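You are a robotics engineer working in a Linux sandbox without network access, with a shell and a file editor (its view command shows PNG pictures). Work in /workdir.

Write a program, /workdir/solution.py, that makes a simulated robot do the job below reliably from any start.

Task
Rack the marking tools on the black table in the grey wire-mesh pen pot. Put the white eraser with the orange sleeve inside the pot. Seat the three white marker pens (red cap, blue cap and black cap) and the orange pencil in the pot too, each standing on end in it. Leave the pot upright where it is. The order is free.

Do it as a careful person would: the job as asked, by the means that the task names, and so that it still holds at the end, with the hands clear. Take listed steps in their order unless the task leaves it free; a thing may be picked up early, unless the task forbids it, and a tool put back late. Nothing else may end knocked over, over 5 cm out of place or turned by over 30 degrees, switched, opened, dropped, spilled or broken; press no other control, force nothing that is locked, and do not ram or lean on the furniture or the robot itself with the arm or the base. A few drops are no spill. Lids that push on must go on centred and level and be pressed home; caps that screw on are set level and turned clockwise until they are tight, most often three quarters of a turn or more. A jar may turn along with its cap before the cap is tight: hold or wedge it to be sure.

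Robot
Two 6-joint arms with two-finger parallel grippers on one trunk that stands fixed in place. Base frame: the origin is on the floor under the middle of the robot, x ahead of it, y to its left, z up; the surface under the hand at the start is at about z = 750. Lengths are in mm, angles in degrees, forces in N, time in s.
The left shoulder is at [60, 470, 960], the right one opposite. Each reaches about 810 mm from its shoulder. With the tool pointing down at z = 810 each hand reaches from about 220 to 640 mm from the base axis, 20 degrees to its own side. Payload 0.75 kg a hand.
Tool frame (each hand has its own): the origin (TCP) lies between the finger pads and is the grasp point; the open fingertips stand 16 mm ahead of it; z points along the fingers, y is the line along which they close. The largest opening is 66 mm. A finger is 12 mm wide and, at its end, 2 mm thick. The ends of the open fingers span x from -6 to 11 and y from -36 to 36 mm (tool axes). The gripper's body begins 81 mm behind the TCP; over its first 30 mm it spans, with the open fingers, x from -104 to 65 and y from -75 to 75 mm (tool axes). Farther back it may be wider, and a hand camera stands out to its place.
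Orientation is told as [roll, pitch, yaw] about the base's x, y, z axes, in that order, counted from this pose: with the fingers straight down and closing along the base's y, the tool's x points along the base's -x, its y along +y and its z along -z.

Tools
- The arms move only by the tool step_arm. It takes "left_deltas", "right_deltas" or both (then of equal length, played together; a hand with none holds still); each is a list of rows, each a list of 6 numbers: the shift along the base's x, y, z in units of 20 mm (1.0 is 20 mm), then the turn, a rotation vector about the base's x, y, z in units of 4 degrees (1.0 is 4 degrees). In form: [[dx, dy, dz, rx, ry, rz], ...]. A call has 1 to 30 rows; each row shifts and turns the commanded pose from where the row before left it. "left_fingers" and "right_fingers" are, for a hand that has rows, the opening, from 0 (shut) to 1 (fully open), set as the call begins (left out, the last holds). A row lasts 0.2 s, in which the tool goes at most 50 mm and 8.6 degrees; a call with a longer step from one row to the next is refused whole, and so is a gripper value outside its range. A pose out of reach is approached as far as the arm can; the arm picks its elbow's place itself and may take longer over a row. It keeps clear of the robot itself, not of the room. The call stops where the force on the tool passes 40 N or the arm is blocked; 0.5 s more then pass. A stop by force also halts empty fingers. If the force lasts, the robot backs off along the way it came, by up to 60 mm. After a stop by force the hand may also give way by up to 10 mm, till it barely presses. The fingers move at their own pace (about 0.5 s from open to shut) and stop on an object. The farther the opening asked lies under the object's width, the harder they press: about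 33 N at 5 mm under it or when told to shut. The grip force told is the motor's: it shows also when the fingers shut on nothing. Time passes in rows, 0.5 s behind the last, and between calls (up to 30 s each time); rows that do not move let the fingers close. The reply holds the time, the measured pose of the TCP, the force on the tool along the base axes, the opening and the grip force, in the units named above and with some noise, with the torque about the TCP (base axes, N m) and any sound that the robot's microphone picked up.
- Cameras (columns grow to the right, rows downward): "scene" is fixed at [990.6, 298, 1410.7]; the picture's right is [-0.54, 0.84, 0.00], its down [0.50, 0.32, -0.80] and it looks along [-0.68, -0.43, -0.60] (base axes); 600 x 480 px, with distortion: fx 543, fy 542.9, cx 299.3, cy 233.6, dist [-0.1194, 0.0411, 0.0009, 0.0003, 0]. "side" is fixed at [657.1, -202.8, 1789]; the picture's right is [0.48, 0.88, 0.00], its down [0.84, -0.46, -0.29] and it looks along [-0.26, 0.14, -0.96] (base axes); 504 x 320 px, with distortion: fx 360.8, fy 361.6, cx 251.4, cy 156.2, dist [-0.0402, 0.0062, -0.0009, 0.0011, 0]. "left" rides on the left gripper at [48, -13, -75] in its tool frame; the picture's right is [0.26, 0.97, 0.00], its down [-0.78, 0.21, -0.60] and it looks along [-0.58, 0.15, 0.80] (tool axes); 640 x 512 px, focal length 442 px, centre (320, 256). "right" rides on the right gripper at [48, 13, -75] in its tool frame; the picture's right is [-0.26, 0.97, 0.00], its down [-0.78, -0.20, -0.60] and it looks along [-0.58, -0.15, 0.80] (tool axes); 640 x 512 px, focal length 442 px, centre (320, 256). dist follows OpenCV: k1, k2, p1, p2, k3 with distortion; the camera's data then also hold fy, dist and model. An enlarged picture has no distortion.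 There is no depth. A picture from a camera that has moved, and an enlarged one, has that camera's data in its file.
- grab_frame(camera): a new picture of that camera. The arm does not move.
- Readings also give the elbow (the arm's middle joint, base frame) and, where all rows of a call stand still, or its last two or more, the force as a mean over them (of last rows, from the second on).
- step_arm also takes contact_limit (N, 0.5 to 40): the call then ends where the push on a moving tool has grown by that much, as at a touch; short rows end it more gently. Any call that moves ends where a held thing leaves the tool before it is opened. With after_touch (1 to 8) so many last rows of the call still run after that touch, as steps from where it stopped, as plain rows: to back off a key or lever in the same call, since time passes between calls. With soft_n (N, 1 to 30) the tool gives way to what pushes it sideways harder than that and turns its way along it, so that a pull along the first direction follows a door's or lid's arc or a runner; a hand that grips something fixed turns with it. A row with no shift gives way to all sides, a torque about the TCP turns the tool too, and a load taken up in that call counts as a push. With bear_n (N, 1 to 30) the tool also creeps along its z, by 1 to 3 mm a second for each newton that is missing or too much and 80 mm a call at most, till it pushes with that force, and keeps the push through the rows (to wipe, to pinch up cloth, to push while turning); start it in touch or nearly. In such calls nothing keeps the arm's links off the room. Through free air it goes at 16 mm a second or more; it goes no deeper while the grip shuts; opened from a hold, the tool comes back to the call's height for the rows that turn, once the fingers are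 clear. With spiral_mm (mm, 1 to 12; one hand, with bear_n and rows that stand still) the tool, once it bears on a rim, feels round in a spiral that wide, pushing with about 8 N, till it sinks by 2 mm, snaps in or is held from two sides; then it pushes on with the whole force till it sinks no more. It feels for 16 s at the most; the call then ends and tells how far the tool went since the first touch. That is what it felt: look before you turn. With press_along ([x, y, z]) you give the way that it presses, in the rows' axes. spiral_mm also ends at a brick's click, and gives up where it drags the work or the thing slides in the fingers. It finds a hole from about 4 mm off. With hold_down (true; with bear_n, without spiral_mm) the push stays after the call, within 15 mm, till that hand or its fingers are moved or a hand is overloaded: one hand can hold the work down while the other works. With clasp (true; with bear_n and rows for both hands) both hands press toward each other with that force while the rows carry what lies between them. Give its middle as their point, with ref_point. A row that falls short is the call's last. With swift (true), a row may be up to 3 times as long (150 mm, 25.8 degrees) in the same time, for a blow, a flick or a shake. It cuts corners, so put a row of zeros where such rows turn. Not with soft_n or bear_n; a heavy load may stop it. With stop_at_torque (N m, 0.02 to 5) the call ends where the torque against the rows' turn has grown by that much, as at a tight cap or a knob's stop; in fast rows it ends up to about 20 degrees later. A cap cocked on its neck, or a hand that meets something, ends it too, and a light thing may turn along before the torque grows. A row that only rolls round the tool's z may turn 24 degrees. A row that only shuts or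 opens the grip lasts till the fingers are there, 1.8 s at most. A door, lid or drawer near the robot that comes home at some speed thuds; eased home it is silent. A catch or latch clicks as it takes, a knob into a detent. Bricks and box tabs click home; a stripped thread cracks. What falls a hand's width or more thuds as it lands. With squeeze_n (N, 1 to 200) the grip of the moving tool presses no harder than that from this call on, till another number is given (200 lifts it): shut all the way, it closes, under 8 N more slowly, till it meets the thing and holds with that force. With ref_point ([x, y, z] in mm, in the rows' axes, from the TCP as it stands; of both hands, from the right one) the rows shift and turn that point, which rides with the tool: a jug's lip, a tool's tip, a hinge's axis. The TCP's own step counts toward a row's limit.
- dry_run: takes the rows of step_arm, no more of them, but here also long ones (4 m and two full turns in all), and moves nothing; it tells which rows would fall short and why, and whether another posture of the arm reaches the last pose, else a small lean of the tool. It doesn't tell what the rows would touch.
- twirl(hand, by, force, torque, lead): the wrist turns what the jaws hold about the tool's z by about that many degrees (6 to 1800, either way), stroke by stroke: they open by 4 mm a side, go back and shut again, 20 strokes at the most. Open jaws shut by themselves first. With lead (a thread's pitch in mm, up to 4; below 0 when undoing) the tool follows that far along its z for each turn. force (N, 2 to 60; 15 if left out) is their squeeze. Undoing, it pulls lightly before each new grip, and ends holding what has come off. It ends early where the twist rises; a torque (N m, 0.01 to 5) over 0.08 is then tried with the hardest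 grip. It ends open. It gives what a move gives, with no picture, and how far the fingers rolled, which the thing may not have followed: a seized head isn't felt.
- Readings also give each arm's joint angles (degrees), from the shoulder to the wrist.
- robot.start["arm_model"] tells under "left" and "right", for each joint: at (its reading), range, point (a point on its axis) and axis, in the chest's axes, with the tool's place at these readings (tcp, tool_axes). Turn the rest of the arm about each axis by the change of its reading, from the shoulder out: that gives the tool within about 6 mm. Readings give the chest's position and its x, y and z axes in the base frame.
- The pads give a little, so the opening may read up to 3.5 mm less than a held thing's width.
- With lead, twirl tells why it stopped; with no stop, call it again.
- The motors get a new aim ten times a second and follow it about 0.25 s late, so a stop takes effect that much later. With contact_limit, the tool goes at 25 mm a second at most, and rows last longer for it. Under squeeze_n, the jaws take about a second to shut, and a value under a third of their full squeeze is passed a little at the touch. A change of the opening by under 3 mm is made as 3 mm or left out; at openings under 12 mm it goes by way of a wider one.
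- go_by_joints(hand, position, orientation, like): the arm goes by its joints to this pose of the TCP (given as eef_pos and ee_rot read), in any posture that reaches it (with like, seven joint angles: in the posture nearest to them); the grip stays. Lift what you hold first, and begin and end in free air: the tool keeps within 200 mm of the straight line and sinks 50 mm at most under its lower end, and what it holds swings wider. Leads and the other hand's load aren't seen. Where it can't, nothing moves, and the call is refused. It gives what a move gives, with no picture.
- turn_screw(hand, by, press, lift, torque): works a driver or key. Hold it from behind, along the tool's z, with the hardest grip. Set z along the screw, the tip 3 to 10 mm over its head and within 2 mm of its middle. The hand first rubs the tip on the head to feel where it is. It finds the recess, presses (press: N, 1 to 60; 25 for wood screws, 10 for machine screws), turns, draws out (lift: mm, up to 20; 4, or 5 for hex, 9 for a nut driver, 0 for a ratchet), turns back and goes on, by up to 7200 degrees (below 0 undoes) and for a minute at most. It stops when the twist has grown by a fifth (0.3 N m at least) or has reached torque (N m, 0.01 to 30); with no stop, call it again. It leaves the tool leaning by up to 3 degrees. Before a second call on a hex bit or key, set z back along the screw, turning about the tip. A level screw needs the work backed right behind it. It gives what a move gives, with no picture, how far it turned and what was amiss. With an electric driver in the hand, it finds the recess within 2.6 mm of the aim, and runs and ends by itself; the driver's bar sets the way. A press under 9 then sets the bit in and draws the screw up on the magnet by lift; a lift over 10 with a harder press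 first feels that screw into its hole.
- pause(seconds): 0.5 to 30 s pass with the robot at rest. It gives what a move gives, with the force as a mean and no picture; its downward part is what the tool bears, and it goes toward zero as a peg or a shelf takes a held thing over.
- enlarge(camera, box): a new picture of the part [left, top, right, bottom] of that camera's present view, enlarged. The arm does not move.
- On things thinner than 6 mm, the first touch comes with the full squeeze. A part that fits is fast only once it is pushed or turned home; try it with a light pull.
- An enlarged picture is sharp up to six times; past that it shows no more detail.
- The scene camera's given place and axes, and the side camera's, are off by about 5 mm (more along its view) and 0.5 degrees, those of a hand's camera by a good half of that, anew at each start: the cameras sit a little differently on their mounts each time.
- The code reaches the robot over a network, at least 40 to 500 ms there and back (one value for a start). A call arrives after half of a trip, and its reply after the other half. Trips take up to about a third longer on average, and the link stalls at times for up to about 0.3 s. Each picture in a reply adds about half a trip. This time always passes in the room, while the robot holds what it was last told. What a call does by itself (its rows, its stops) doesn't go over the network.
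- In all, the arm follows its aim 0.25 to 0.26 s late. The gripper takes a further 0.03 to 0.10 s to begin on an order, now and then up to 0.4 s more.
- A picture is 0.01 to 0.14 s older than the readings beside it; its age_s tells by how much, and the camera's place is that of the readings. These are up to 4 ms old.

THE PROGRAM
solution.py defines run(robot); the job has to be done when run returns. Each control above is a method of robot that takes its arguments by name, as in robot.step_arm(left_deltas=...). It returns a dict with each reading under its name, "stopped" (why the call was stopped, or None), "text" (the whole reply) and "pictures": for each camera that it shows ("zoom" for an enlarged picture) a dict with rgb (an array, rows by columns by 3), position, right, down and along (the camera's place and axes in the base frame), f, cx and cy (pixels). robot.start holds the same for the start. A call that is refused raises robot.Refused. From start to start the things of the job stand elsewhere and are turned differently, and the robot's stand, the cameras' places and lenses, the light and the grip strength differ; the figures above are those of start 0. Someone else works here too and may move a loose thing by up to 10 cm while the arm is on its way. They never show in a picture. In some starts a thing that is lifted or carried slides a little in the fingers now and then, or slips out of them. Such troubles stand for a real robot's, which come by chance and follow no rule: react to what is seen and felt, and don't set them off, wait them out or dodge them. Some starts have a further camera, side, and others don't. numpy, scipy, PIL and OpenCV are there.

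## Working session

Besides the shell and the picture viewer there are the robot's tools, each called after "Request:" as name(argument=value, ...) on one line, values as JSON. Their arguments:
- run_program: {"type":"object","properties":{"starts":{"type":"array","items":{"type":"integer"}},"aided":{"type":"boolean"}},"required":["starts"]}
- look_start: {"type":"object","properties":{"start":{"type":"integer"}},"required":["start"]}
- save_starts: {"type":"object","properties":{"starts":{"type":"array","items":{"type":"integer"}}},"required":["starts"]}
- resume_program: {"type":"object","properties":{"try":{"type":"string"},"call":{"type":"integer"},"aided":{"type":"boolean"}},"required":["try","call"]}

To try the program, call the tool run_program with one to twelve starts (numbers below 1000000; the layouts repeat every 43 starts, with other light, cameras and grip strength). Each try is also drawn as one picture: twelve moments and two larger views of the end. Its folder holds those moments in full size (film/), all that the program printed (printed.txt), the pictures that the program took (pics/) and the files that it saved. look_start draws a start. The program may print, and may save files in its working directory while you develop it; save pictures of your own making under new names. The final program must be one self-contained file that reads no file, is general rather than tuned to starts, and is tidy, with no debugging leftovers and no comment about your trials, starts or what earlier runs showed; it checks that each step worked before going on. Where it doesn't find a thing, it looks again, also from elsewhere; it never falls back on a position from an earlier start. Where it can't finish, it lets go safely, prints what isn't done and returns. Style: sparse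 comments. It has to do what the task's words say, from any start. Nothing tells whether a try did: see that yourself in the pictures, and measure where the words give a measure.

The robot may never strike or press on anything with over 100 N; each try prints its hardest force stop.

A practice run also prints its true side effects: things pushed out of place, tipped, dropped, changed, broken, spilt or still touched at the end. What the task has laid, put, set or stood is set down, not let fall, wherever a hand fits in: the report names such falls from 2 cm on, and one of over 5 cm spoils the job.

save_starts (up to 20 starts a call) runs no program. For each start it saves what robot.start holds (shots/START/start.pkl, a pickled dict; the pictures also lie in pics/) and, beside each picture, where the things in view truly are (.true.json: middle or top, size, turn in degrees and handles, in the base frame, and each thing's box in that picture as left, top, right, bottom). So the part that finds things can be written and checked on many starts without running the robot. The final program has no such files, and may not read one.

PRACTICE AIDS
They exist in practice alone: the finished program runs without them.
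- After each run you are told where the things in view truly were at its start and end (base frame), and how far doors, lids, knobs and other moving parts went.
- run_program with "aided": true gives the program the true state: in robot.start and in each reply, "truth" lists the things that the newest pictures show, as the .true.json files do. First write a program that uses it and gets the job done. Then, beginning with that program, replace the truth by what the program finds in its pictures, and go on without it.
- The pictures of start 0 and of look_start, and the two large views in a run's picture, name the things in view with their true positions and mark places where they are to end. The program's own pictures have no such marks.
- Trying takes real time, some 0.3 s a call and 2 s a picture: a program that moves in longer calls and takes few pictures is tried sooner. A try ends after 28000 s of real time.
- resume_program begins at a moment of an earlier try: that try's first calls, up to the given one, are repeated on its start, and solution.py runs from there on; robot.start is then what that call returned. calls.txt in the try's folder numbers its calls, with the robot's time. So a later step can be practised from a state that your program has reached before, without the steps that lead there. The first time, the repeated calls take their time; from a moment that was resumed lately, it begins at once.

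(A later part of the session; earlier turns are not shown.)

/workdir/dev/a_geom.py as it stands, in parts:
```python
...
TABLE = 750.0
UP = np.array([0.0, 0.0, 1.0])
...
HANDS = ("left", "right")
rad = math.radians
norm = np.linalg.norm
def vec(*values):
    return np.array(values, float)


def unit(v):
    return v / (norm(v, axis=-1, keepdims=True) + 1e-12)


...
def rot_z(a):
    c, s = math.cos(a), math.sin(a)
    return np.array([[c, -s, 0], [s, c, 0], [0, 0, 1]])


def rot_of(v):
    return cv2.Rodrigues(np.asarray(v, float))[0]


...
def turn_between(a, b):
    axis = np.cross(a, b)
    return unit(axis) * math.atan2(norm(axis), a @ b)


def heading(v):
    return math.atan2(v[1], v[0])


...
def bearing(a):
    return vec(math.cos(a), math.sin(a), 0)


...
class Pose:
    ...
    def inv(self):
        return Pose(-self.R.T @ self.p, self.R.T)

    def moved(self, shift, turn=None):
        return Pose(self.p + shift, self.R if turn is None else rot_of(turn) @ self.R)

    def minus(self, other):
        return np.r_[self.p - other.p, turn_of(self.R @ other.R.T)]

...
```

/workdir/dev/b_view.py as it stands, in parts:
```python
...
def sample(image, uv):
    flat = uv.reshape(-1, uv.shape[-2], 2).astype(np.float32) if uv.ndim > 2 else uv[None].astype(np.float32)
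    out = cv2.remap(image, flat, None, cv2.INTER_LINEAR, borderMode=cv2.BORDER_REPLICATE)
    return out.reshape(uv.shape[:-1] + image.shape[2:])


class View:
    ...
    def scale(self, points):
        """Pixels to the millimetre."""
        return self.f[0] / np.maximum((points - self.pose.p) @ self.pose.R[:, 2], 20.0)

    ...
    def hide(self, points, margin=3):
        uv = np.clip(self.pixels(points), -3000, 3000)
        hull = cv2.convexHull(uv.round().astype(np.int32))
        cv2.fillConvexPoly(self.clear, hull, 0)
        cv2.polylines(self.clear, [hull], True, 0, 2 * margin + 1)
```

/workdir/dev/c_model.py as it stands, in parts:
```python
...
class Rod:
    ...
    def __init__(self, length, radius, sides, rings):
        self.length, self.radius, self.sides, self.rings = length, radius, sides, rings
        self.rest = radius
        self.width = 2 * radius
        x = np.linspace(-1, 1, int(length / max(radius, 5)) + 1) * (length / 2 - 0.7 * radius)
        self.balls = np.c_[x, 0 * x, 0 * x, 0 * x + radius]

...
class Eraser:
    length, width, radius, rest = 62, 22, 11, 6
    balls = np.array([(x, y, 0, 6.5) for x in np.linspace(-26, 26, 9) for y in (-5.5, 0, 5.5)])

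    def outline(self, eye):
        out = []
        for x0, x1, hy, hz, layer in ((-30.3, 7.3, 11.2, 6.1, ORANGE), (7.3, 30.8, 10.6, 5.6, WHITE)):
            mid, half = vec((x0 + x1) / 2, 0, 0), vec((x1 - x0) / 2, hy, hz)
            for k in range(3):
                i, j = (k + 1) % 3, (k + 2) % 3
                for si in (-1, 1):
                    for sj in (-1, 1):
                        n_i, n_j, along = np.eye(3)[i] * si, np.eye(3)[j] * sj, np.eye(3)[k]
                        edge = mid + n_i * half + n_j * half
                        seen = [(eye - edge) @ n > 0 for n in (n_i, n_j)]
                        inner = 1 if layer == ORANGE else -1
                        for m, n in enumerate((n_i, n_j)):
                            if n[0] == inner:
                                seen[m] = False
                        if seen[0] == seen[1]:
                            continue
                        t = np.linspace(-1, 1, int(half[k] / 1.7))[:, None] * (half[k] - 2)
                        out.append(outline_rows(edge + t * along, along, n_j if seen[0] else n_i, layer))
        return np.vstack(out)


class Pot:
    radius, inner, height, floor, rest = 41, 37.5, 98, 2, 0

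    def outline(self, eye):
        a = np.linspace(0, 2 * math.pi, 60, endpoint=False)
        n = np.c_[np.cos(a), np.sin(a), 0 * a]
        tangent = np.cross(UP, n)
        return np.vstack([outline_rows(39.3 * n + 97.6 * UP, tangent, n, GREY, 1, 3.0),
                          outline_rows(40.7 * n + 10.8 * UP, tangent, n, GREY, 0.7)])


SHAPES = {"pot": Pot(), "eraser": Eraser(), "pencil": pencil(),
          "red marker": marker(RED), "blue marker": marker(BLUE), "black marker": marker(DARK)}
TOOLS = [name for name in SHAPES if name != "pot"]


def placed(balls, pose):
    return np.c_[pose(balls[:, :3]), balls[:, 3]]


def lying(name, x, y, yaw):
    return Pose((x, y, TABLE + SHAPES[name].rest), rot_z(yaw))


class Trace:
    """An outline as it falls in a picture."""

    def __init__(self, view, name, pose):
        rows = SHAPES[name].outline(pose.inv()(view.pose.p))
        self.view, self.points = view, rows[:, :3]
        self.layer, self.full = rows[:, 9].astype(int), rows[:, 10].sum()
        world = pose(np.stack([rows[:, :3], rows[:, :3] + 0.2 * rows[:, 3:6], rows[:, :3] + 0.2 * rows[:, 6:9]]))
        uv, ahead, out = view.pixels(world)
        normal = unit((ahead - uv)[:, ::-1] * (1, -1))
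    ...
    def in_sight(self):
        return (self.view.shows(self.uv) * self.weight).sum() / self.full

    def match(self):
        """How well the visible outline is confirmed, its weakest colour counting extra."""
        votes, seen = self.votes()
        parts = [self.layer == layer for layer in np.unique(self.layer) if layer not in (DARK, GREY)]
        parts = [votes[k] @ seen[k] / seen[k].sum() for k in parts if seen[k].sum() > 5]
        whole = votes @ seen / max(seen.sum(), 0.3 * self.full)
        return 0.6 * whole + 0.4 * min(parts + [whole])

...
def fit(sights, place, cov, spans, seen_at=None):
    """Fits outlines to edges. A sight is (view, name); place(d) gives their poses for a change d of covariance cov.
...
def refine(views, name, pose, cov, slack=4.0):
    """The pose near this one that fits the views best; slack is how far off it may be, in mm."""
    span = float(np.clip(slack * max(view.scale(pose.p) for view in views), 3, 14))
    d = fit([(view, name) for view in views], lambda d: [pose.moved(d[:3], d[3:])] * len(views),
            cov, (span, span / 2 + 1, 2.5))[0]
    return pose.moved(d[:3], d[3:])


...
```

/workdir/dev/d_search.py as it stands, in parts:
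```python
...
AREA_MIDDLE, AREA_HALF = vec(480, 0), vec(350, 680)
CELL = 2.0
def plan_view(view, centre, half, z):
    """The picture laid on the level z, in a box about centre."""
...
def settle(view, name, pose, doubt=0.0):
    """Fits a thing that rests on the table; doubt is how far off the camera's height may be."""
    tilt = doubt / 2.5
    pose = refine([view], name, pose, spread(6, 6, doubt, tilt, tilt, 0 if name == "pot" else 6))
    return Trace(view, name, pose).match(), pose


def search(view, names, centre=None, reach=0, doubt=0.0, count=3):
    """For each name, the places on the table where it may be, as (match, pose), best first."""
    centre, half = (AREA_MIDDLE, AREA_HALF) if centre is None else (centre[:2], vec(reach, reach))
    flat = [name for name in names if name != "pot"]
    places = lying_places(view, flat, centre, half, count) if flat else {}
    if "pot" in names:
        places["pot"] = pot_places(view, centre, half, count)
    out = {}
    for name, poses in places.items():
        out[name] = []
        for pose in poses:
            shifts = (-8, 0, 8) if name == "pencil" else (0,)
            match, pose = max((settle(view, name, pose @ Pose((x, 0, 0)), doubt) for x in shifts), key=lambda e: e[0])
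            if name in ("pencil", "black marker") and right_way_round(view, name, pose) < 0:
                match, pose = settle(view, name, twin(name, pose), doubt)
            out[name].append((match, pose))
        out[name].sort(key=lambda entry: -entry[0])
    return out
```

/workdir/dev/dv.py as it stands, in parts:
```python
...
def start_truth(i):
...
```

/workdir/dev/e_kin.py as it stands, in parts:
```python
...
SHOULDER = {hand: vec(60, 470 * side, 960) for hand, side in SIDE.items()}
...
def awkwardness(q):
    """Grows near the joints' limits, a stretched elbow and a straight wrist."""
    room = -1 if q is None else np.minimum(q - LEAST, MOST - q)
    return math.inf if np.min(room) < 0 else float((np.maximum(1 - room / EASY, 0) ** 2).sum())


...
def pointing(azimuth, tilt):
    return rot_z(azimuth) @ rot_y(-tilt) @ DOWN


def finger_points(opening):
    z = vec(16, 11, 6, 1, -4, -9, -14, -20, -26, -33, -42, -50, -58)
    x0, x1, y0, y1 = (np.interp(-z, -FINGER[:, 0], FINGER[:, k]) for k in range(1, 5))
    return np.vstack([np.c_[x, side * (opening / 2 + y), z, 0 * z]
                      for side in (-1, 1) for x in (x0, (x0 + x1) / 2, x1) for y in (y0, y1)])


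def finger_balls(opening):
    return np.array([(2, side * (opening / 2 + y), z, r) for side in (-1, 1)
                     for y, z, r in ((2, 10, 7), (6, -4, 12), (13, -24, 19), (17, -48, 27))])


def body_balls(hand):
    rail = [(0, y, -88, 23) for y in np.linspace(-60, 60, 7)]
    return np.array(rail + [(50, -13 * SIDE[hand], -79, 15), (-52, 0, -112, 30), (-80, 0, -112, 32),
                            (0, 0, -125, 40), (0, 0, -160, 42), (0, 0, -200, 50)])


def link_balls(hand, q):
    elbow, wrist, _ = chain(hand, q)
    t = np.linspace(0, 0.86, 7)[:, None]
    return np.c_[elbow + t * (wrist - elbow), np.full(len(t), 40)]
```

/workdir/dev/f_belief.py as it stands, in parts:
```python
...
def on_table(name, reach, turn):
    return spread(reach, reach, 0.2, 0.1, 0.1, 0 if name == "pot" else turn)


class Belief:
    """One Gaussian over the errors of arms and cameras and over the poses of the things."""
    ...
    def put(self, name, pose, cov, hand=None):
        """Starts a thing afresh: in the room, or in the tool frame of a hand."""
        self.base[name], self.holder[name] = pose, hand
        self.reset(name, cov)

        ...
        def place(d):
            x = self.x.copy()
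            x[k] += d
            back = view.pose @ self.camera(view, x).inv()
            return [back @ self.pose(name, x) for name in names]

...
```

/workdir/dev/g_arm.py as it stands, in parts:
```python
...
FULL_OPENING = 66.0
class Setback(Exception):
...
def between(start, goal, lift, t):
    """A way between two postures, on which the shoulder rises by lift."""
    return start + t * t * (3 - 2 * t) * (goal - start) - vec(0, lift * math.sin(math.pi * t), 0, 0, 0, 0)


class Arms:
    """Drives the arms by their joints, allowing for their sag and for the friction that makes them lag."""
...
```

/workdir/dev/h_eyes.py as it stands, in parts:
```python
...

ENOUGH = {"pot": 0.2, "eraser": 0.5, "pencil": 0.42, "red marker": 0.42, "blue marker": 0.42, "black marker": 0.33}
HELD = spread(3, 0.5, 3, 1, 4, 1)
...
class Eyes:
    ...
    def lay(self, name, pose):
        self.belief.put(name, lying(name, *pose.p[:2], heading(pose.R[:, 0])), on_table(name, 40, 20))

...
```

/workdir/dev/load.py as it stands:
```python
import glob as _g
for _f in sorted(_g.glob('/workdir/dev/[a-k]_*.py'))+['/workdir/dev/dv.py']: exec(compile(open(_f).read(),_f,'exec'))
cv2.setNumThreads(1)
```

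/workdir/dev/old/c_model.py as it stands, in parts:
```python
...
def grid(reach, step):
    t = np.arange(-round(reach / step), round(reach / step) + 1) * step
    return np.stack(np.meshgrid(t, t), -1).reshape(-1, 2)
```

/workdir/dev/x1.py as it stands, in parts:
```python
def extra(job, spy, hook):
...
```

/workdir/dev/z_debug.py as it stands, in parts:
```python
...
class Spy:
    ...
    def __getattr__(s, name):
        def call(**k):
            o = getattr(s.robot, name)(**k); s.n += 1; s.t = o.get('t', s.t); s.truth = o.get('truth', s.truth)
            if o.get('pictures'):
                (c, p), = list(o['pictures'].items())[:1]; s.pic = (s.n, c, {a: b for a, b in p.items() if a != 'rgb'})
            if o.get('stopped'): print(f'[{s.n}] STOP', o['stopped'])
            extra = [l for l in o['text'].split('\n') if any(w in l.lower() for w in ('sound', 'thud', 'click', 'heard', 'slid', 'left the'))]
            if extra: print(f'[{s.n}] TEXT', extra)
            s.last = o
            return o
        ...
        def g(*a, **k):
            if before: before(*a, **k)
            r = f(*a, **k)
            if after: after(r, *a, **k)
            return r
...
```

View /tmp/a.jpg

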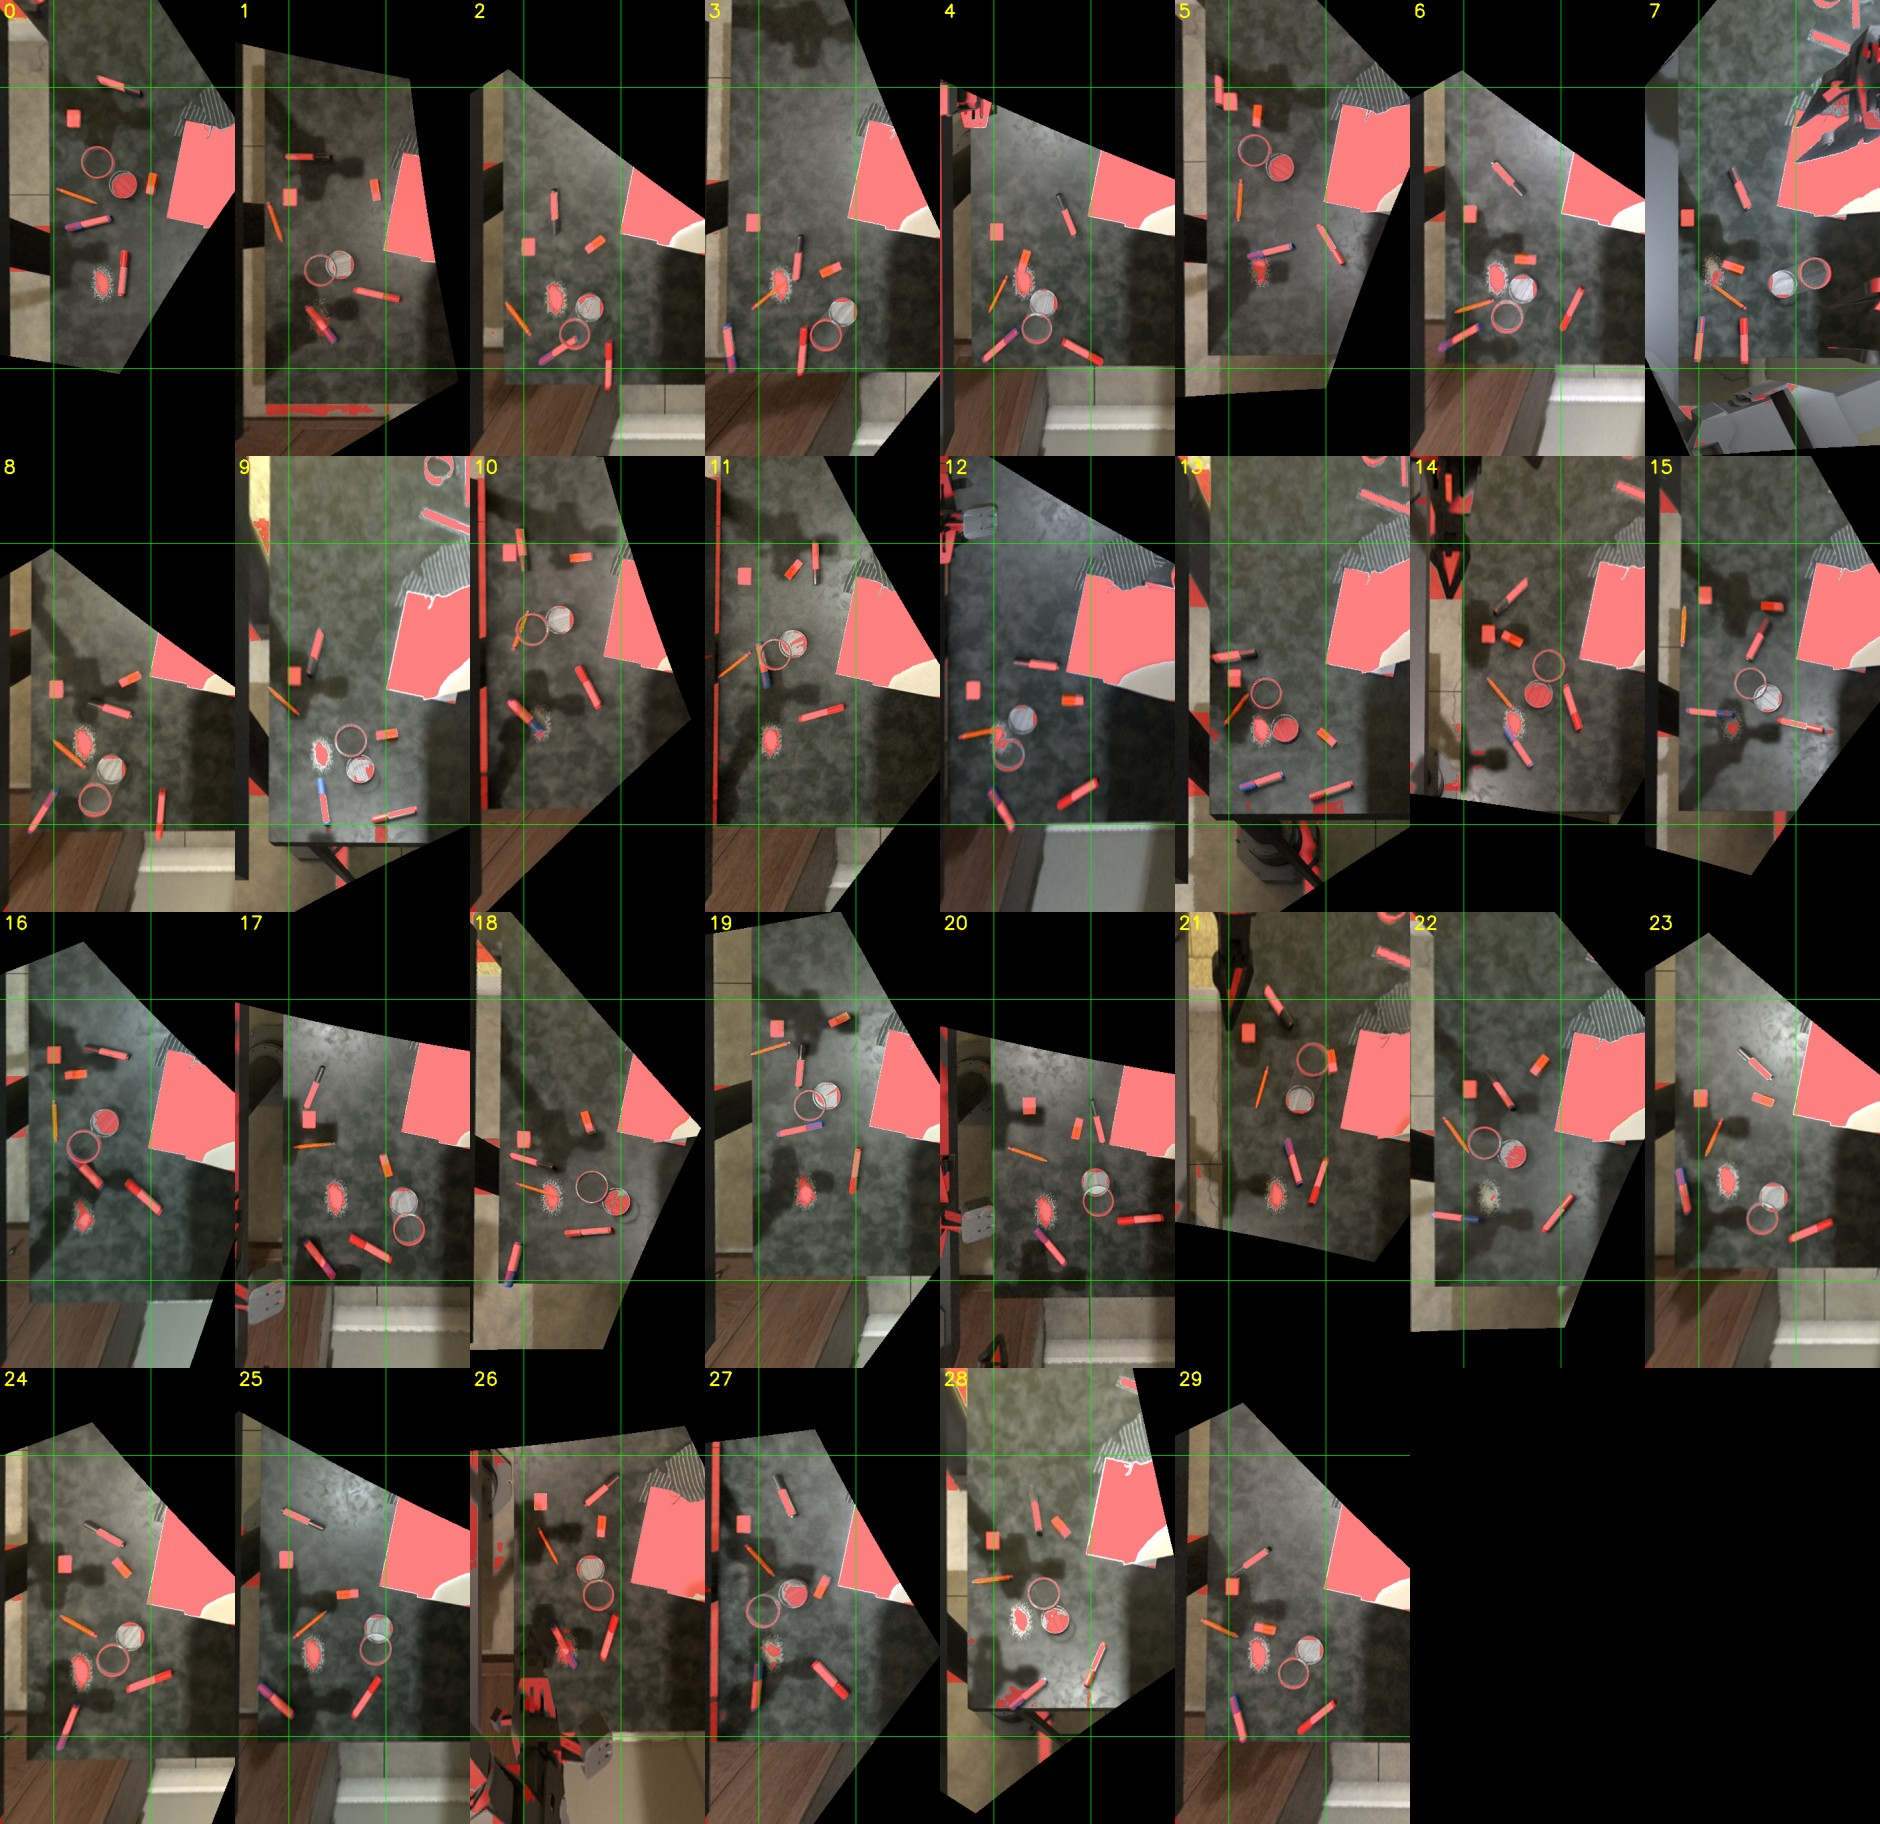

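```bash
cd /workdir/dev && mkdir -p old/v1 && cp [a-k]_*.py z_debug.py x1.py old/v1/ && python3 - <<'E'
import re
def sub(f,a,b,n=1):
    s=open(f).read(); assert a in s,(f,a); open(f,'w').write(s.replace(a,b,n))
sub('c_model.py','37.5, 98, 2, 0','37.5, 98, 4, 0')
sub('c_model.py','''    length, width, radius, rest = 62, 22, 11, 6
''','''    length, radius, rest, half = 62, 11, 6, vec(31, 11, 6)
''')
sub('c_model.py','''        self.rest = radius
        self.width = 2 * radius
''','''        self.rest, self.half = radius, vec(length / 2, radius, radius)
''')
sub('c_model.py','''TOOLS = [name for name in SHAPES if name != "pot"]
''','''TOOLS = [name for name in SHAPES if name != "pot"]
POT = SHAPES["pot"]
''')
sub('c_model.py','''class Trace:
''','''def resting(name, pose):
    """The nearest pose in which a thing rests on the table."""
    if name != "eraser":
        return lying(name, *pose.p[:2], heading(pose.R[:, 0]))
    k = np.argmax(np.abs(pose.R[2]))
    R = rot_of(turn_between(pose.R[:, k] * np.sign(pose.R[2, k]), UP)) @ pose.R
    return Pose((*pose.p[:2], TABLE + Eraser.half[k]), R)


def on_end(pose):
    return abs(pose.R[2, 0]) > 0.7


def ends(name, pose):
    """The lower and the upper end of a thing."""
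    half = pose.R[:, 0] * math.copysign(SHAPES[name].length / 2, pose.R[2, 0])
    return pose.p - half, pose.p + half


class Trace:
''')
sub('c_model.py','''    def match(self):
        """How well the visible outline is confirmed, its weakest colour counting extra."""
        votes, seen = self.votes()
''','''    def match(self, reach=1.5, blur=0.8):
        """How well the visible outline is confirmed, its weakest colour counting extra."""
        votes, seen = self.votes(reach, blur)
''')
sub('d_search.py','''            shifts = (-8, 0, 8) if name == "pencil" else (0,)
            match, pose = max((settle(view, name, pose @ Pose((x, 0, 0)), doubt) for x in shifts), key=lambda e: e[0])
''','''            shifts = (-8, 0, 8) if name == "pencil" else (0,)
            match, pose = max((settle(view, name, pose @ Pose((x, 0, 0)), doubt) for x in shifts), key=lambda e: e[0])
            if name == "eraser":
                edgewise = settle(view, name, resting(name, pose @ Pose(R=rot_of((math.pi / 2, 0, 0)))), doubt)
                match, pose = edgewise if edgewise[0] > match + 0.12 else (match, pose)
''')
open('d_search.py','a').write('''

def agreement(views, name, pose, tolerance=0.0):
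    """The match over several views, each counting as far as it has the thing in sight."""
    total, weight = 0.0, 0.0
    for view in views:
        trace, reach = Trace(view, name, pose), float(np.clip(tolerance * view.scale(pose.p), 1.5, 7))
        share = min(trace.in_sight(), 0.6)
        total += share * trace.match(reach, 0.8 if reach < 2.5 else 1.6 if reach < 5 else 3.0)
        weight += share
    return total / max(weight, 0.3)


def pursue(views, name, guesses, cov, allowed=lambda pose: True):
    """Tries guessed poses on the views and fits the best few; the first guess is favoured."""
    scores = np.array([agreement(views, name, pose, 2.2) for pose in guesses])
    tips = np.array([pose(np.diag(SHAPES[name].half)[:2]).ravel() for pose in guesses])
    best, k = (-1.0, guesses[0]), 0
    for attempt in range(7):
        pose = refine(views, name, guesses[k], cov)
        score = agreement(views, name, pose)
        if score > best[0] + (0.06 if best[0] > 0 and attempt else 0) and allowed(pose):
            best = (score, pose)
        scores[norm(tips - tips[k], axis=1) < 5] = -9
        k = np.argmax(scores)
    return best


def clutter_of(view, things):
    """Plan maps of where the table is bare, and of where something bright lies that is none of these things."""
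    rgb, seen, points = plan_view(view, AREA_MIDDLE, AREA_HALF, TABLE + 4)
    level = np.log(cv2.GaussianBlur(rgb, (0, 0), 1.0).mean(2) + 15)
    usual = np.median(level[seen & (np.abs(points - (430, 0)) < (150, 400)).all(2)])
    ground = np.minimum(cv2.morphologyEx(level, cv2.MORPH_OPEN, np.ones((31, 31), np.uint8)), usual + 0.35)
    for balls in things:
        view.hide(np.vstack([balls[:, :3] + (balls[:, 3:] + 3) * way for way in np.r_[np.eye(3), -np.eye(3)]]), 2)
    bright = (level - ground > 0.6) & plan_view(view, AREA_MIDDLE, AREA_HALF, TABLE + 4)[1]
    return seen & ~bright, cv2.morphologyEx(bright.astype(np.uint8), cv2.MORPH_OPEN, np.ones((3, 3))) > 0


class Margin:
    """How far points lie inside the marked part of a plan map."""

    def __init__(self, marked):
        self.depth = CELL * cv2.distanceTransform(marked.astype(np.uint8), cv2.DIST_L2, 3)

    def __call__(self, points):
        return sample(self.depth, (points[..., :2] - AREA_MIDDLE + AREA_HALF) / CELL)
''')
sub('c_model.py','''    radius, inner, height, floor, rest = 41, 37.5, 98, 4, 0
''','''    radius, inner, height, floor, rest = 41, 37.5, 98, 4, 0
    balls = np.array([(*(39.3 * bearing(rad(a))[:2]), z, 2) for a in range(0, 360, 20) for z in (0, 97)])
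''')
E
cat > i_plan.py <<'E'


# ---------------------------------------------------------------- planning

STAND_FRONT, STAND_TOP = 178, 845
FLOOR = TABLE + POT.floor
AZIMUTHS = np.radians(np.arange(-165, 181, 15))
SAFE_LOW, SAFE_HIGH = vec(305, -400), vec(590, 300)


class Room:
    """What the hands have to keep clear of."""

    def __init__(self, belief, skip=()):
        self.pot = belief.pose("pot").p if "pot" in belief.base else None
        self.balls = np.vstack(list(belief.balls(skip).values()) + [np.array([(0, 0, 0, 1.0)])])

    def gap(self, balls, table=True):
        (x, y, z), r = balls[:, :3].T, balls[:, 3]
        gaps = [np.maximum(x - STAND_FRONT, z - STAND_TOP), np.maximum(np.hypot(x - 60, np.abs(y) - 470) - 100, z - 1000),
                (cdist(balls[:, :3], self.balls[:, :3]) - self.balls[:, 3]).min(1)]
        if table:
            gaps.append(z - TABLE)
        if self.pot is not None:
            gaps.append(wall_gap(x - self.pot[0], y - self.pot[1], z))
        return float((np.min(gaps, 0) - r).min())

    def arm_gap(self, hand, q, tool, carried=None):
        balls = [finger_balls(FULL_OPENING), body_balls(hand)] + ([] if carried is None else [carried])
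        return self.gap(np.vstack([placed(np.vstack(balls), tool), link_balls(hand, q)]))


def wall_gap(x, y, z):
    across = np.hypot(x, y) - (POT.radius + POT.inner) / 2
    return np.hypot(across, np.maximum(z - TABLE - POT.height + 1.7, 0)) - 1.8


def route(belief, hand, goal, room, carried=None):
    """How far the shoulder has to rise on the way to a posture."""
    start, ts = belief.q[hand], np.linspace(0, 1, 25)
    best = (-math.inf, 0)
    for lift in np.radians([0, 5, 10, 16, 24, 34, 46]):
        path = [between(start, goal, lift, t) for t in ts]
        gaps = np.array([room.arm_gap(hand, q, belief.tool(hand, q=q), carried) for q in path])
        wanted = np.minimum(35, np.minimum(gaps[0] - 4 + 150 * ts, gaps[-1] - 4 + 150 * (1 - ts)))
        best = max(best, (min((gaps - wanted).min(), 0), -lift))
        if best[0] >= 0:
            break
    return -best[1]


def viewpoint(belief, hand, target, azimuth, tilt, distance, rolled=False):
    """The posture nearest to the wished one from which the hand's camera sees a target past the fingers."""
    best, room = (math.inf, None), Room(belief)
    for turn in np.radians([0, 20, -20, 45, -45, 75, -75, 110, -110, 150, -150]):
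        for more in np.radians([0, 15, 30, 45]):
            for farther in (0, 50, 110, 190):
                R = pointing(azimuth + turn, tilt + more) @ rot_z(math.pi * rolled)
                ray = vec(48, 0, -75) + (distance + farther) * vec(-0.4, 0, 0.92)
                tool = Pose(target - R @ ray, R)
                q = belief.joints(hand, tool)
                cost = abs(turn) + 1.5 * more + farther / 120 + awkwardness(q)
                if cost < best[0] and room.arm_gap(hand, q, tool) > 45:
                    best = (cost, q)
    return best[1]


def grip_width(name, grip):
    return 2 * float(SHAPES[name].half @ np.abs(grip.R[1]))


def squared(name, grip):
    """The grip as the closing fingers leave it: centred and flat against the pads."""
    k = 1 + np.argmax(np.abs(grip.R[1, 1:]))
    turn = turn_between(grip.R[:, k] * np.sign(grip.R[1, k]), vec(0, 1, 0))
    return Pose(grip.p * (1, 0, 1), rot_of(turn) @ grip.R)


def foot_of(name, grip):
    """The free end of a held thing and the direction from it to the fingers, in the tool frame."""
    back = grip.R[:, 0] * -math.copysign(1, grip.p @ grip.R[:, 0])
    return grip.p - back * SHAPES[name].length / 2, back


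def slant_of(name, grip):
    back = foot_of(name, grip)[1]
    return math.atan2(back[0], -back[2])


class Grasp:
    """The pose of a thing in the tool frame as the fingers reach it, and where it is to go next."""

    def __init__(self, name, grip, cost, goal, hand=None):
        self.name, self.grip, self.cost, self.goal, self.hand = name, grip, cost, goal, hand
        self.width = grip_width(name, squared(name, grip))
        self.opening = self.width + 16

    def tool(self, pose):
        return pose @ self.grip.inv()


def side_grip(name, pose, end, tilt, inset, rolled=False, lean=0):
    """The tool points along a lying thing, with its fingertips on the table at inset from one end."""
    along = -end * unit(pose.R[:, 0] * (1, 1, 0))
    leaning = rot_of(along * rad(lean))
    R = leaning @ pointing(heading(along), rad(tilt)) @ rot_z(math.pi * rolled)
    tool = Pose(pose.p - along * (SHAPES[name].length / 2 - inset) - R @ vec(-3 if rolled else 8, 0, 16), R)
    lowest = placed(finger_points(2 * SHAPES[name].radius + 16), tool)[:, 2].min()
    return tool.moved(leaning[:, 2] * (TABLE - lowest) / leaning[2, 2]).inv() @ pose


def top_grip(pose, way, tilt, rolled):
    """The tool takes the standing eraser from above, across its thin side."""
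    R = pointing(heading(way * pose.R[:, 1]), rad(tilt)) @ rot_z(math.pi * rolled)
    return Pose(pose.p + (Eraser.half[0] - 9) * UP - R @ vec(2.5, 0, 16), R).inv() @ pose


def onward_grasps(name, pose):
    """Grasps by one end, from which a thing goes into the pot or, if it is the lying eraser, onto its end."""
    if on_end(pose):
        return [Grasp(name, top_grip(pose, way, tilt, rolled), 0.3 * rolled, "pot")
                for way in (1, -1) for tilt in (16, 8, 23, 0) for rolled in (False, True)]
    if name == "eraser":
        return [Grasp(name, side_grip(name, pose, end, tilt, 9), abs(tilt - 42) / 30, "stand")
                for end in (1, -1) for tilt in (42, 48, 35)]
    return [Grasp(name, side_grip(name, pose, end, tilt, 22 if name == "pencil" and end > 0 else 13), abs(tilt - 40) / 60, "pot")
            for end in (1, -1) for tilt in (40, 47, 32, 24)]


def relay_grasps(name, pose):
    """Grasps that serve only to lay a thing down in a handier place."""
    if on_end(pose):
        return [Grasp(name, top_grip(pose, way, tilt, rolled), tilt / 60, "stand")
                for way in (1, -1) for tilt in (0, 16, 32, 46) for rolled in (False, True)]
    middle = SHAPES[name].length / 2
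    return [Grasp(name, side_grip(name, pose, end, tilt, inset, rolled, lean),
                  (lean / 15) ** 2 + 0.3 * rolled + 0.4 * (inset < middle) + abs(tilt - 12) / 80, "lay")
            for end in (1, -1) for tilt in (12, 0, 24, 36, 47) for inset in (middle, 0.3 * middle + 4)
            for rolled in (False, True) for lean in (0, 10, -10, 20, -20)]


class Placing:
    """Where a held thing is set down, and the line along which it comes."""

    def __init__(self, cost=math.inf, pose=None, way=UP, goal="pot"):
        self.cost, self.pose, self.way, self.goal = cost, pose, way, goal

    def tool(self, grip, height=0.0):
        return (self.pose @ grip.inv()).moved(self.way * height / self.way[2])


def free_lines(name, room, later):
    """Feet on the pot's floor and directions along which a pen goes in, with their costs."""
    r, depth = SHAPES[name].radius, POT.height - POT.floor
    near = room.balls[norm(room.balls[:, :2] - room.pot[:2], axis=1) < 70] - (*room.pot[:2], FLOOR, 0)

    def gaps(feet, leans, radius):
        gap = POT.inner - radius - np.maximum(norm(feet, axis=1), norm(feet + leans * depth, axis=1))
        feet, ways = np.c_[feet, 0 * gap], unit(np.c_[leans, 0 * gap + 1])
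        for ball in near:
            gap = np.minimum(gap, norm(np.cross(ball[:3] - feet, ways), axis=1) - ball[3] - radius)
        return gap

    spots = grid(32.5, 2.5)
    spots = spots[gaps(spots, 0 * spots, r) > -6]
    leans = np.array([(0, 0)] + [math.tan(rad(lean)) * bearing(rad(a))[:2] for lean in (4, 8, 12, 16) for a in range(0, 360, 30)])
    cost = np.zeros(len(spots))
    if later and len(spots):
        others = grid(25, 5)
        others = others[norm(others, axis=1) < 26]
        kept = np.minimum(gaps(others, 0 * others, 9), (cdist(spots, others) - 18) / 3)
        if later > 1:
            kept = np.minimum(np.minimum(kept[:, :, None], kept[:, None]), (cdist(others, others) - 18) / 3).max(2)
        cost = 0.2 * np.maximum(5.5 - kept.max(1), 0) ** 2
    feet, cost, leans = np.repeat(spots, len(leans), 0), np.repeat(cost, len(leans)), np.tile(leans, (len(spots), 1))
    gap, steep, top = gaps(feet, leans, r), norm(leans, axis=1), feet + leans * depth
    ahead = (top * unit(leans)).sum(1)
    topple = np.sqrt(np.maximum(ahead ** 2 + (POT.inner - r) ** 2 - (top ** 2).sum(1), 0)) - ahead
    if name == "pencil":
        cost += np.where(steep > 0.1, 0.06 * topple + 1 - ahead / (norm(top, axis=1) + 1), 3)
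    else:
        cost += np.where(steep > 0.1, 1 + 0.06 * topple, 8 * steep)
    cost += 0.25 * np.maximum(5.5 - gap, 0) ** 2
    if later:
        shoulder = min(SHOULDER.values(), key=lambda s: norm(s - room.pot))
        cost += 0.04 * (25 - feet @ unit(unit((room.pot - shoulder)[:2]) + (0.5, 0)))
    order = [k for k in np.argsort(cost) if gap[k] > 0.5]
    kinds = np.c_[np.round(feet / 7.5), np.round(top / 12)][order]
    order = np.array(order, int)[np.sort(np.unique(kinds, axis=0, return_index=True)[1])][:120]
    return [(cost[k], vec(*(feet[k] + room.pot[:2]), FLOOR), unit(np.r_[leans[k], 1])) for k in order]


class Planner:
    """Chooses grasps and placings for one thing, as the room stands now."""

    def __init__(self, belief, name, racked, bare, clear):
        self.belief, self.name, self.room = belief, name, Room(belief, [name])
        self.bare, self.clear, self.known = bare, clear, {}
        later = sum("marker" in other and other not in racked and other != name for other in TOOLS)
        self.lines = None if name == "eraser" else free_lines(name, self.room, later)

    def hand_cost(self, hand, tool, opening, way=UP, rises=(0, 25, 60)):
        """Awkwardness and closeness to other things, in a pose and on the way down to it."""
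        tools = [tool.moved(rise * way) for rise in rises]
        joints, cost = [], 0.0
        for raised in tools:
            joints.append(self.belief.joints(hand, raised))
            cost += awkwardness(joints[-1]) * 1.4 / len(rises)
            if cost == math.inf:
                return cost
        fingers = finger_points(opening)
        roomy = 6 if norm((tool.p - self.room.pot)[:2]) < 50 else 12
        for raised, q in zip(tools, joints):
            tips = self.room.gap(placed(fingers, raised), table=False)
            body = self.room.gap(np.vstack([placed(body_balls(hand), raised), link_balls(hand, q)])) if tips > 1.5 else 0
            if body < 6:
                return math.inf
            cost += max(0, 1 - tips / roomy) + max(0, 1 - body / 20)
        low = placed(fingers, tool)
        low = low[low[:, 2] < TABLE + 9]
        return cost + (3 * max(0, 1 - self.clear(low).min() / 8) if len(low) else 0)

    def eraser_into_pot(self, hand, grip):
        """The eraser stays upright while the fingers take it as far down as they fit."""
        opening = grip_width("eraser", grip) + 5
        foot, back = foot_of("eraser", grip)
        R = pointing(0, slant_of("eraser", grip)) @ rot_z(math.pi)
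        R = rot_of(turn_between(R @ back, UP)) @ R
        points = placed(np.vstack([finger_points(opening), placed(Eraser.balls, grip)]), Pose(-R @ foot, R))
        options = []
        for x, y in grid(24, 1.5)[np.abs(grid(24, 1.5)[:, 1]) < 5]:
            for drop in range(0, 19, 3):
                across, z = np.hypot(points[:, 0] + x, points[:, 1] + y), points[:, 2] + FLOOR + drop
                gap = (np.where((across > POT.inner) & (z < TABLE + POT.height), -9, wall_gap(across, 0, z)) - points[:, 3]).min()
                if gap > 1.6:
                    options.append((drop / 5 + 0.25 * max(4 - gap, 0) ** 2 + (20 - abs(x)) / 25, x, y, drop))
        best = Placing()
        for cost, x, y, drop in sorted(options)[:1]:
            for azimuth in AZIMUTHS:
                tool = Pose(self.room.pot * (1, 1, 0), rot_z(azimuth)) @ Pose(vec(x, y, FLOOR + drop) - R @ foot, R)
                total = cost + self.hand_cost(hand, tool, opening, rises=(0, 50, 120))
                if total < best.cost:
                    best = Placing(total, tool @ grip)
        return best

    def pen_into_pot(self, hand, grip):
        foot, back = foot_of(self.name, grip)
        options = []
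        for azimuth in AZIMUTHS:
            R = pointing(azimuth, slant_of(self.name, grip)) @ rot_z(math.pi)
            if min(awkwardness(self.belief.joints(hand, Pose(self.room.pot + 60 * UP + x * bearing(azimuth) - R @ foot, R)))
                   for x in (0, -25)) < 3:
                options += [(cost + drop / 6, R, spot + way * drop, way) for cost, spot, way in self.lines for drop in (0, 7, 14)]
        best = Placing()
        for cost, R, spot, way in sorted(options, key=lambda entry: entry[0]):
            if cost > best.cost - 0.1:
                break
            R = rot_of(turn_between(R @ back, way)) @ R
            tool = Pose(spot - R @ foot, R)
            cost += self.hand_cost(hand, tool, grip_width(self.name, grip) + 8, way, (0, 25, 150))
            if cost < best.cost:
                best = Placing(cost, tool @ grip, way)
        return best

    def onto_table(self, hand, grip, goal):
        """A bare spot from which the thing is easily taken further, lying or standing."""
        name, slant = self.name, slant_of(self.name, grip)
        if goal == "stand":
            R = pointing(0, slant) @ rot_z(math.pi)
        else:
            R = pointing(0, -slant % math.pi - math.pi / 2)
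        rest = resting(name, Pose(R=R @ grip.R))
        if name != "eraser":
            rest = Pose(rest.p, rot_of(turn_between(R @ grip.R[:, 0], rest.R[:, 0])) @ R @ grip.R)
        opening = grip_width(name, grip) + 10
        rest = rest.moved(UP * max(0, TABLE - 1 - placed(finger_points(opening), rest @ grip.inv())[:, 2].min()))
        spots = grid(420, 30) + (450, 0)
        spots = spots[((spots > SAFE_LOW) & (spots < SAFE_HIGH)).all(1)]
        options, here = [], self.belief.pose(name).p
        for azimuth in AZIMUTHS:
            balls = placed(SHAPES[name].balls, Pose(R=rot_z(azimuth) @ rest.R))[:, :2] + spots[:, None]
            others = cdist(balls.reshape(-1, 2), self.room.balls[:, :2]).min(1).reshape(len(spots), -1) - 9
            margin = np.min([self.bare(balls), others, norm(balls - self.room.pot[:2], axis=2) - POT.radius - 15,
                             (balls - SAFE_LOW).min(2) + 40, (SAFE_HIGH - balls).min(2) + 40], (0, 2)) - SHAPES[name].radius
            cost = 2.5 * np.maximum(1 - margin / 45, 0) + norm(spots - here[:2], axis=1) / 400
            options += [(c, azimuth, *spot) for c, spot in zip(cost[margin > 14], spots[margin > 14])]
        best, nexts = Placing(), onward_grasps(name, resting(name, rest))
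        for cost, azimuth, x, y in sorted(options):
            if cost > best.cost - min(self.known.values(), default=0) - 0.5:
                break
            pose = Pose((x, y, 0), rot_z(azimuth)) @ rest
            cost += self.hand_cost(hand, pose @ grip.inv(), opening)
            if cost < best.cost:
                cost += self.best_grasp(resting(name, pose), nexts, HANDS, best.cost - cost, rough=True)[0]
                if cost < best.cost:
                    best = Placing(cost, pose, UP, goal)
        return best

    def placing(self, hand, grip, goal):
        if goal != "pot":
            return self.onto_table(hand, grip, goal)
        return self.eraser_into_pot(hand, grip) if self.name == "eraser" else self.pen_into_pot(hand, grip)

    def onward_cost(self, hand, grasp, rough):
        grip = squared(self.name, grasp.grip)
        if grasp.goal != "pot" and rough:
            return max(norm((self.room.pot - SHOULDER[hand])[:2]) - 620, 0) / 80
        if grasp.goal != "pot":
            return self.placing(hand, grip, grasp.goal).cost
        key = (hand, *np.round(foot_of(self.name, grip)[0]))
        if key not in self.known:
            self.known[key] = self.placing(hand, grip, "pot").cost
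        return self.known[key]

    def best_grasp(self, pose, grasps, hands, bound=math.inf, rough=False, tries=8):
        options = [(grasp.cost + self.hand_cost(hand, grasp.tool(pose), grasp.opening), hand, grasp)
                   for hand in hands for grasp in grasps if grasp.cost < bound]
        best = (math.inf, None, None)
        for cost, hand, grasp in sorted(options, key=lambda entry: entry[0]):
            if cost >= min(best[0], bound) or tries <= 0 and best[1]:
                break
            tries -= 1
            cost += self.onward_cost(hand, grasp, rough)
            if cost < best[0]:
                best = (cost, hand, grasp)
        return best

    def grasp(self, hands, failed):
        """The hand and the grasp that bring the thing into the pot most surely, shunning grasps that failed."""
        pose = self.belief.pose(self.name)
        direct, relay = onward_grasps(self.name, pose), relay_grasps(self.name, pose)
        for grasp in direct + relay:
            tool = grasp.tool(pose)
            grasp.cost += 2 * sum(norm(tool.p - other.p) < 20 and norm(tool.minus(other)[3:]) < 0.5 for other in failed)
        cost, hand, grasp = self.best_grasp(pose, direct, hands, tries=2 if direct[0].goal != "pot" else 8)
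        if cost > 6:
            other = self.best_grasp(pose, relay, hands, cost - 3, tries=1)
            if other[0] + 3 < cost:
                cost, hand, grasp = other
        if hand is None:
            raise Setback(f"there is no way to take the {self.name}")
        self.cost = cost
        return hand, grasp
E
cat > t21.py <<'E'
exec(open('load.py').read())
class R: pass
def sim(i):
    s,tr=start_truth(i); r=R(); r.start=s; B=Belief(); A=Arms(r,B); E=Eyes(r,B,A)
    for n,P in tr.items(): E.lay(n,P)
    v=View(s['pictures']['scene'],'scene')
    bare,litter=clutter_of(v,[placed(SHAPES[n].balls,B.pose(n)) for n in B.base]); bare,clear=Margin(bare),Margin(~litter)
    racked=[]; print(i,'pot',tr['pot'].p[:2])
    for n in ['eraser','red marker','blue marker','black marker','pencil']:
        line=f'   {n[:5]:5}'
        for step in range(4):
            t0=time.time(); pl=Planner(B,n,racked,bare,clear)
            try: h,g=pl.grasp(HANDS,[])
            except Setback as e: line+=' FAIL'; B.drop(n); break
            grip=squared(n,g.grip); P=pl.placing(h,grip,g.goal); T=P.tool(grip)
            line+=f' | {h[0]} {pl.cost:.1f} sl{math.degrees(slant_of(n,grip)):.0f} {g.goal} {P.cost:.1f}'
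            if g.goal=='pot':
                f,t=ends(n,P.pose); pot=B.pose('pot').p
                line+=f' foot {(f-pot-4*UP).round()} top {(t-pot)[:2].round()} az {math.degrees(heading(T.R[:,2])):.0f} fg {pl.room.gap(placed(finger_points(grip_width(n,grip)+(5 if n=="eraser" else 8)),T)):.1f} gap {pl.room.gap(placed(SHAPES[n].balls,P.pose),table=False):.1f} {time.time()-t0:.0f}s'
                B.put(n,P.pose.moved(-UP*(f[2]-FLOOR)),HELD); racked.append(n); break
            line+=f' {P.pose.p[:2].round()} {time.time()-t0:.0f}s'; E.lay(n,P.pose)
        print(line,flush=True)
for i in map(int,sys.argv[1:]): sim(i)
E
python3 - <<'E'
s=open('/workdir/dev/h_eyes.py').read()
s=s.replace('self.belief.put(name, lying(name, *pose.p[:2], heading(pose.R[:, 0])), on_table(name, 40, 20))','self.belief.put(name, resting(name, pose), on_table(name, 40, 20))')
open('/workdir/dev/h_eyes.py','w').write(s)
E
mv j_job.py old/j_job_v1.py; time python3 t21.py 0 1 2 3
```

```text
0 pot [ 500. -124.]
   erase | r 1.8 sl54 lay 0.4 [ 570. -240.] 0s | r 1.1 sl48 stand 1.1 [ 570. -240.] 1s | r 1.1 sl-8 pot 1.1 foot [4. 4. 0.] top [4. 4.] az 45 fg 3.5 gap 19.5 0s
   red m | l 1.4 sl58 pot 1.3 foot [-8. 22. -0.] top [-8. 23.] az -30 fg 19.2 gap 4.7 0s
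   blue  | r 0.4 sl50 pot 0.4 foot [22. -8.  0.] top [22. -8.] az 75 fg 15.8 gap 4.7 0s
   black | r 1.5 sl50 pot 0.0 foot [-10. -20.   0.] top [-10. -20.] az -15 fg 7.5 gap 6.1 0s
   penci | r 0.9 sl66 pot 0.4 foot [-15.  -2.   0.] top [-33.  -2.] az -43 fg 8.8 gap 5.7 0s
1 pot [450. 112.]
   erase | r 2.4 sl48 stand 2.4 [450. -30.] 7s | l 2.0 sl-23 pot 1.7 foot [  0. -20.   6.] top [  0. -20.] az -90 fg 3.6 gap 5.9 0s
   red m | l 0.3 sl-102 lay 0.3 [570. 210.] 0s | l 0.3 sl50 pot 0.3 foot [23. -5.  0.] top [23. -5.] az -120 fg 19.6 gap 5.4 0s
   blue  | l 0.9 sl50 pot 0.9 foot [15. 18.  0.] top [15. 18.] az -90 fg 5.7 gap 5.4 0s
   black | r 0.5 sl58 pot 0.0 foot [-22.   2.   0.] top [-22.   2.] az 30 fg 19.8 gap 5.8 0s
   penci | l 0.9 sl50 pot 0.9 foot [-5. 15.  0.] top [-5. 33.] az -90 fg 3.1 gap 5.4 1s
2 pot [486. 239.]
   erase | l 0.5 sl-114 lay 0.3 [510.  60.] 0s | l 2.0 sl48 stand 1.6 [510.  60.] 0s | l 1.6 sl-16 pot 1.3 foot [12.  7.  3.] top [12.  7.] az 30 fg 3.6 gap 12.0 0s
   red m | l 0.2 sl50 pot 0.2 foot [ 20. -12.   0.] top [ 20. -12.] az -120 fg 19.5 gap 4.9 0s
   blue  | l 2.0 sl-90 lay 1.7 [450.  90.] 0s | l 1.0 sl43 pot 0.8 foot [ -2. -22.  -0.] top [ -2. -22.] az 15 fg 8.9 gap 5.8 0s
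   black | l 0.0 sl50 pot 0.0 foot [-17.   8.   0.] top [-17.   7.] az -120 fg 7.1 gap 9.2 0s
   penci | l 0.7 sl58 pot 0.6 foot [-2. 18.  0.] top [ 6. 33.] az -106 fg 10.2 gap 4.9 0s
3 pot [569. 245.]
   erase | l 1.5 sl-102 lay 1.0 [390. -30.] 0s | r 1.7 sl55 stand 1.4 [390. -30.] 1s | l 1.4 sl-16 pot 1.3 foot [ 10. -10.   3.] top [ 10. -10.] az -45 fg 3.6 gap 12.0 0s
   red m | l 2.0 sl50 pot 0.4 foot [20. 10.  0.] top [20. 10.] az -90 fg 19.7 gap 5.7 0s
   blue  | l 3.8 sl78 lay 2.3 [360. -30.] 0s | l 1.3 sl50 pot 1.2 foot [-10. -20.   0.] top [-10. -20.] az -60 fg 6.0 gap 5.7 0s
   black | l 0.7 sl50 pot 0.0 foot [-15.  15.   0.] top [-15.  15.] az -90 fg 5.9 gap 7.2 0s
   penci | l 3.8 sl90 lay 1.3 [450.  30.] 0s | l 0.5 sl50 pot 0.5 foot [-15.  -2.   0.] top [-33.  -2.] az 0 fg 5.9 gap 5.0 0s
real	0m16.651s
user	0m16.510s
sys	0m0.240s
```

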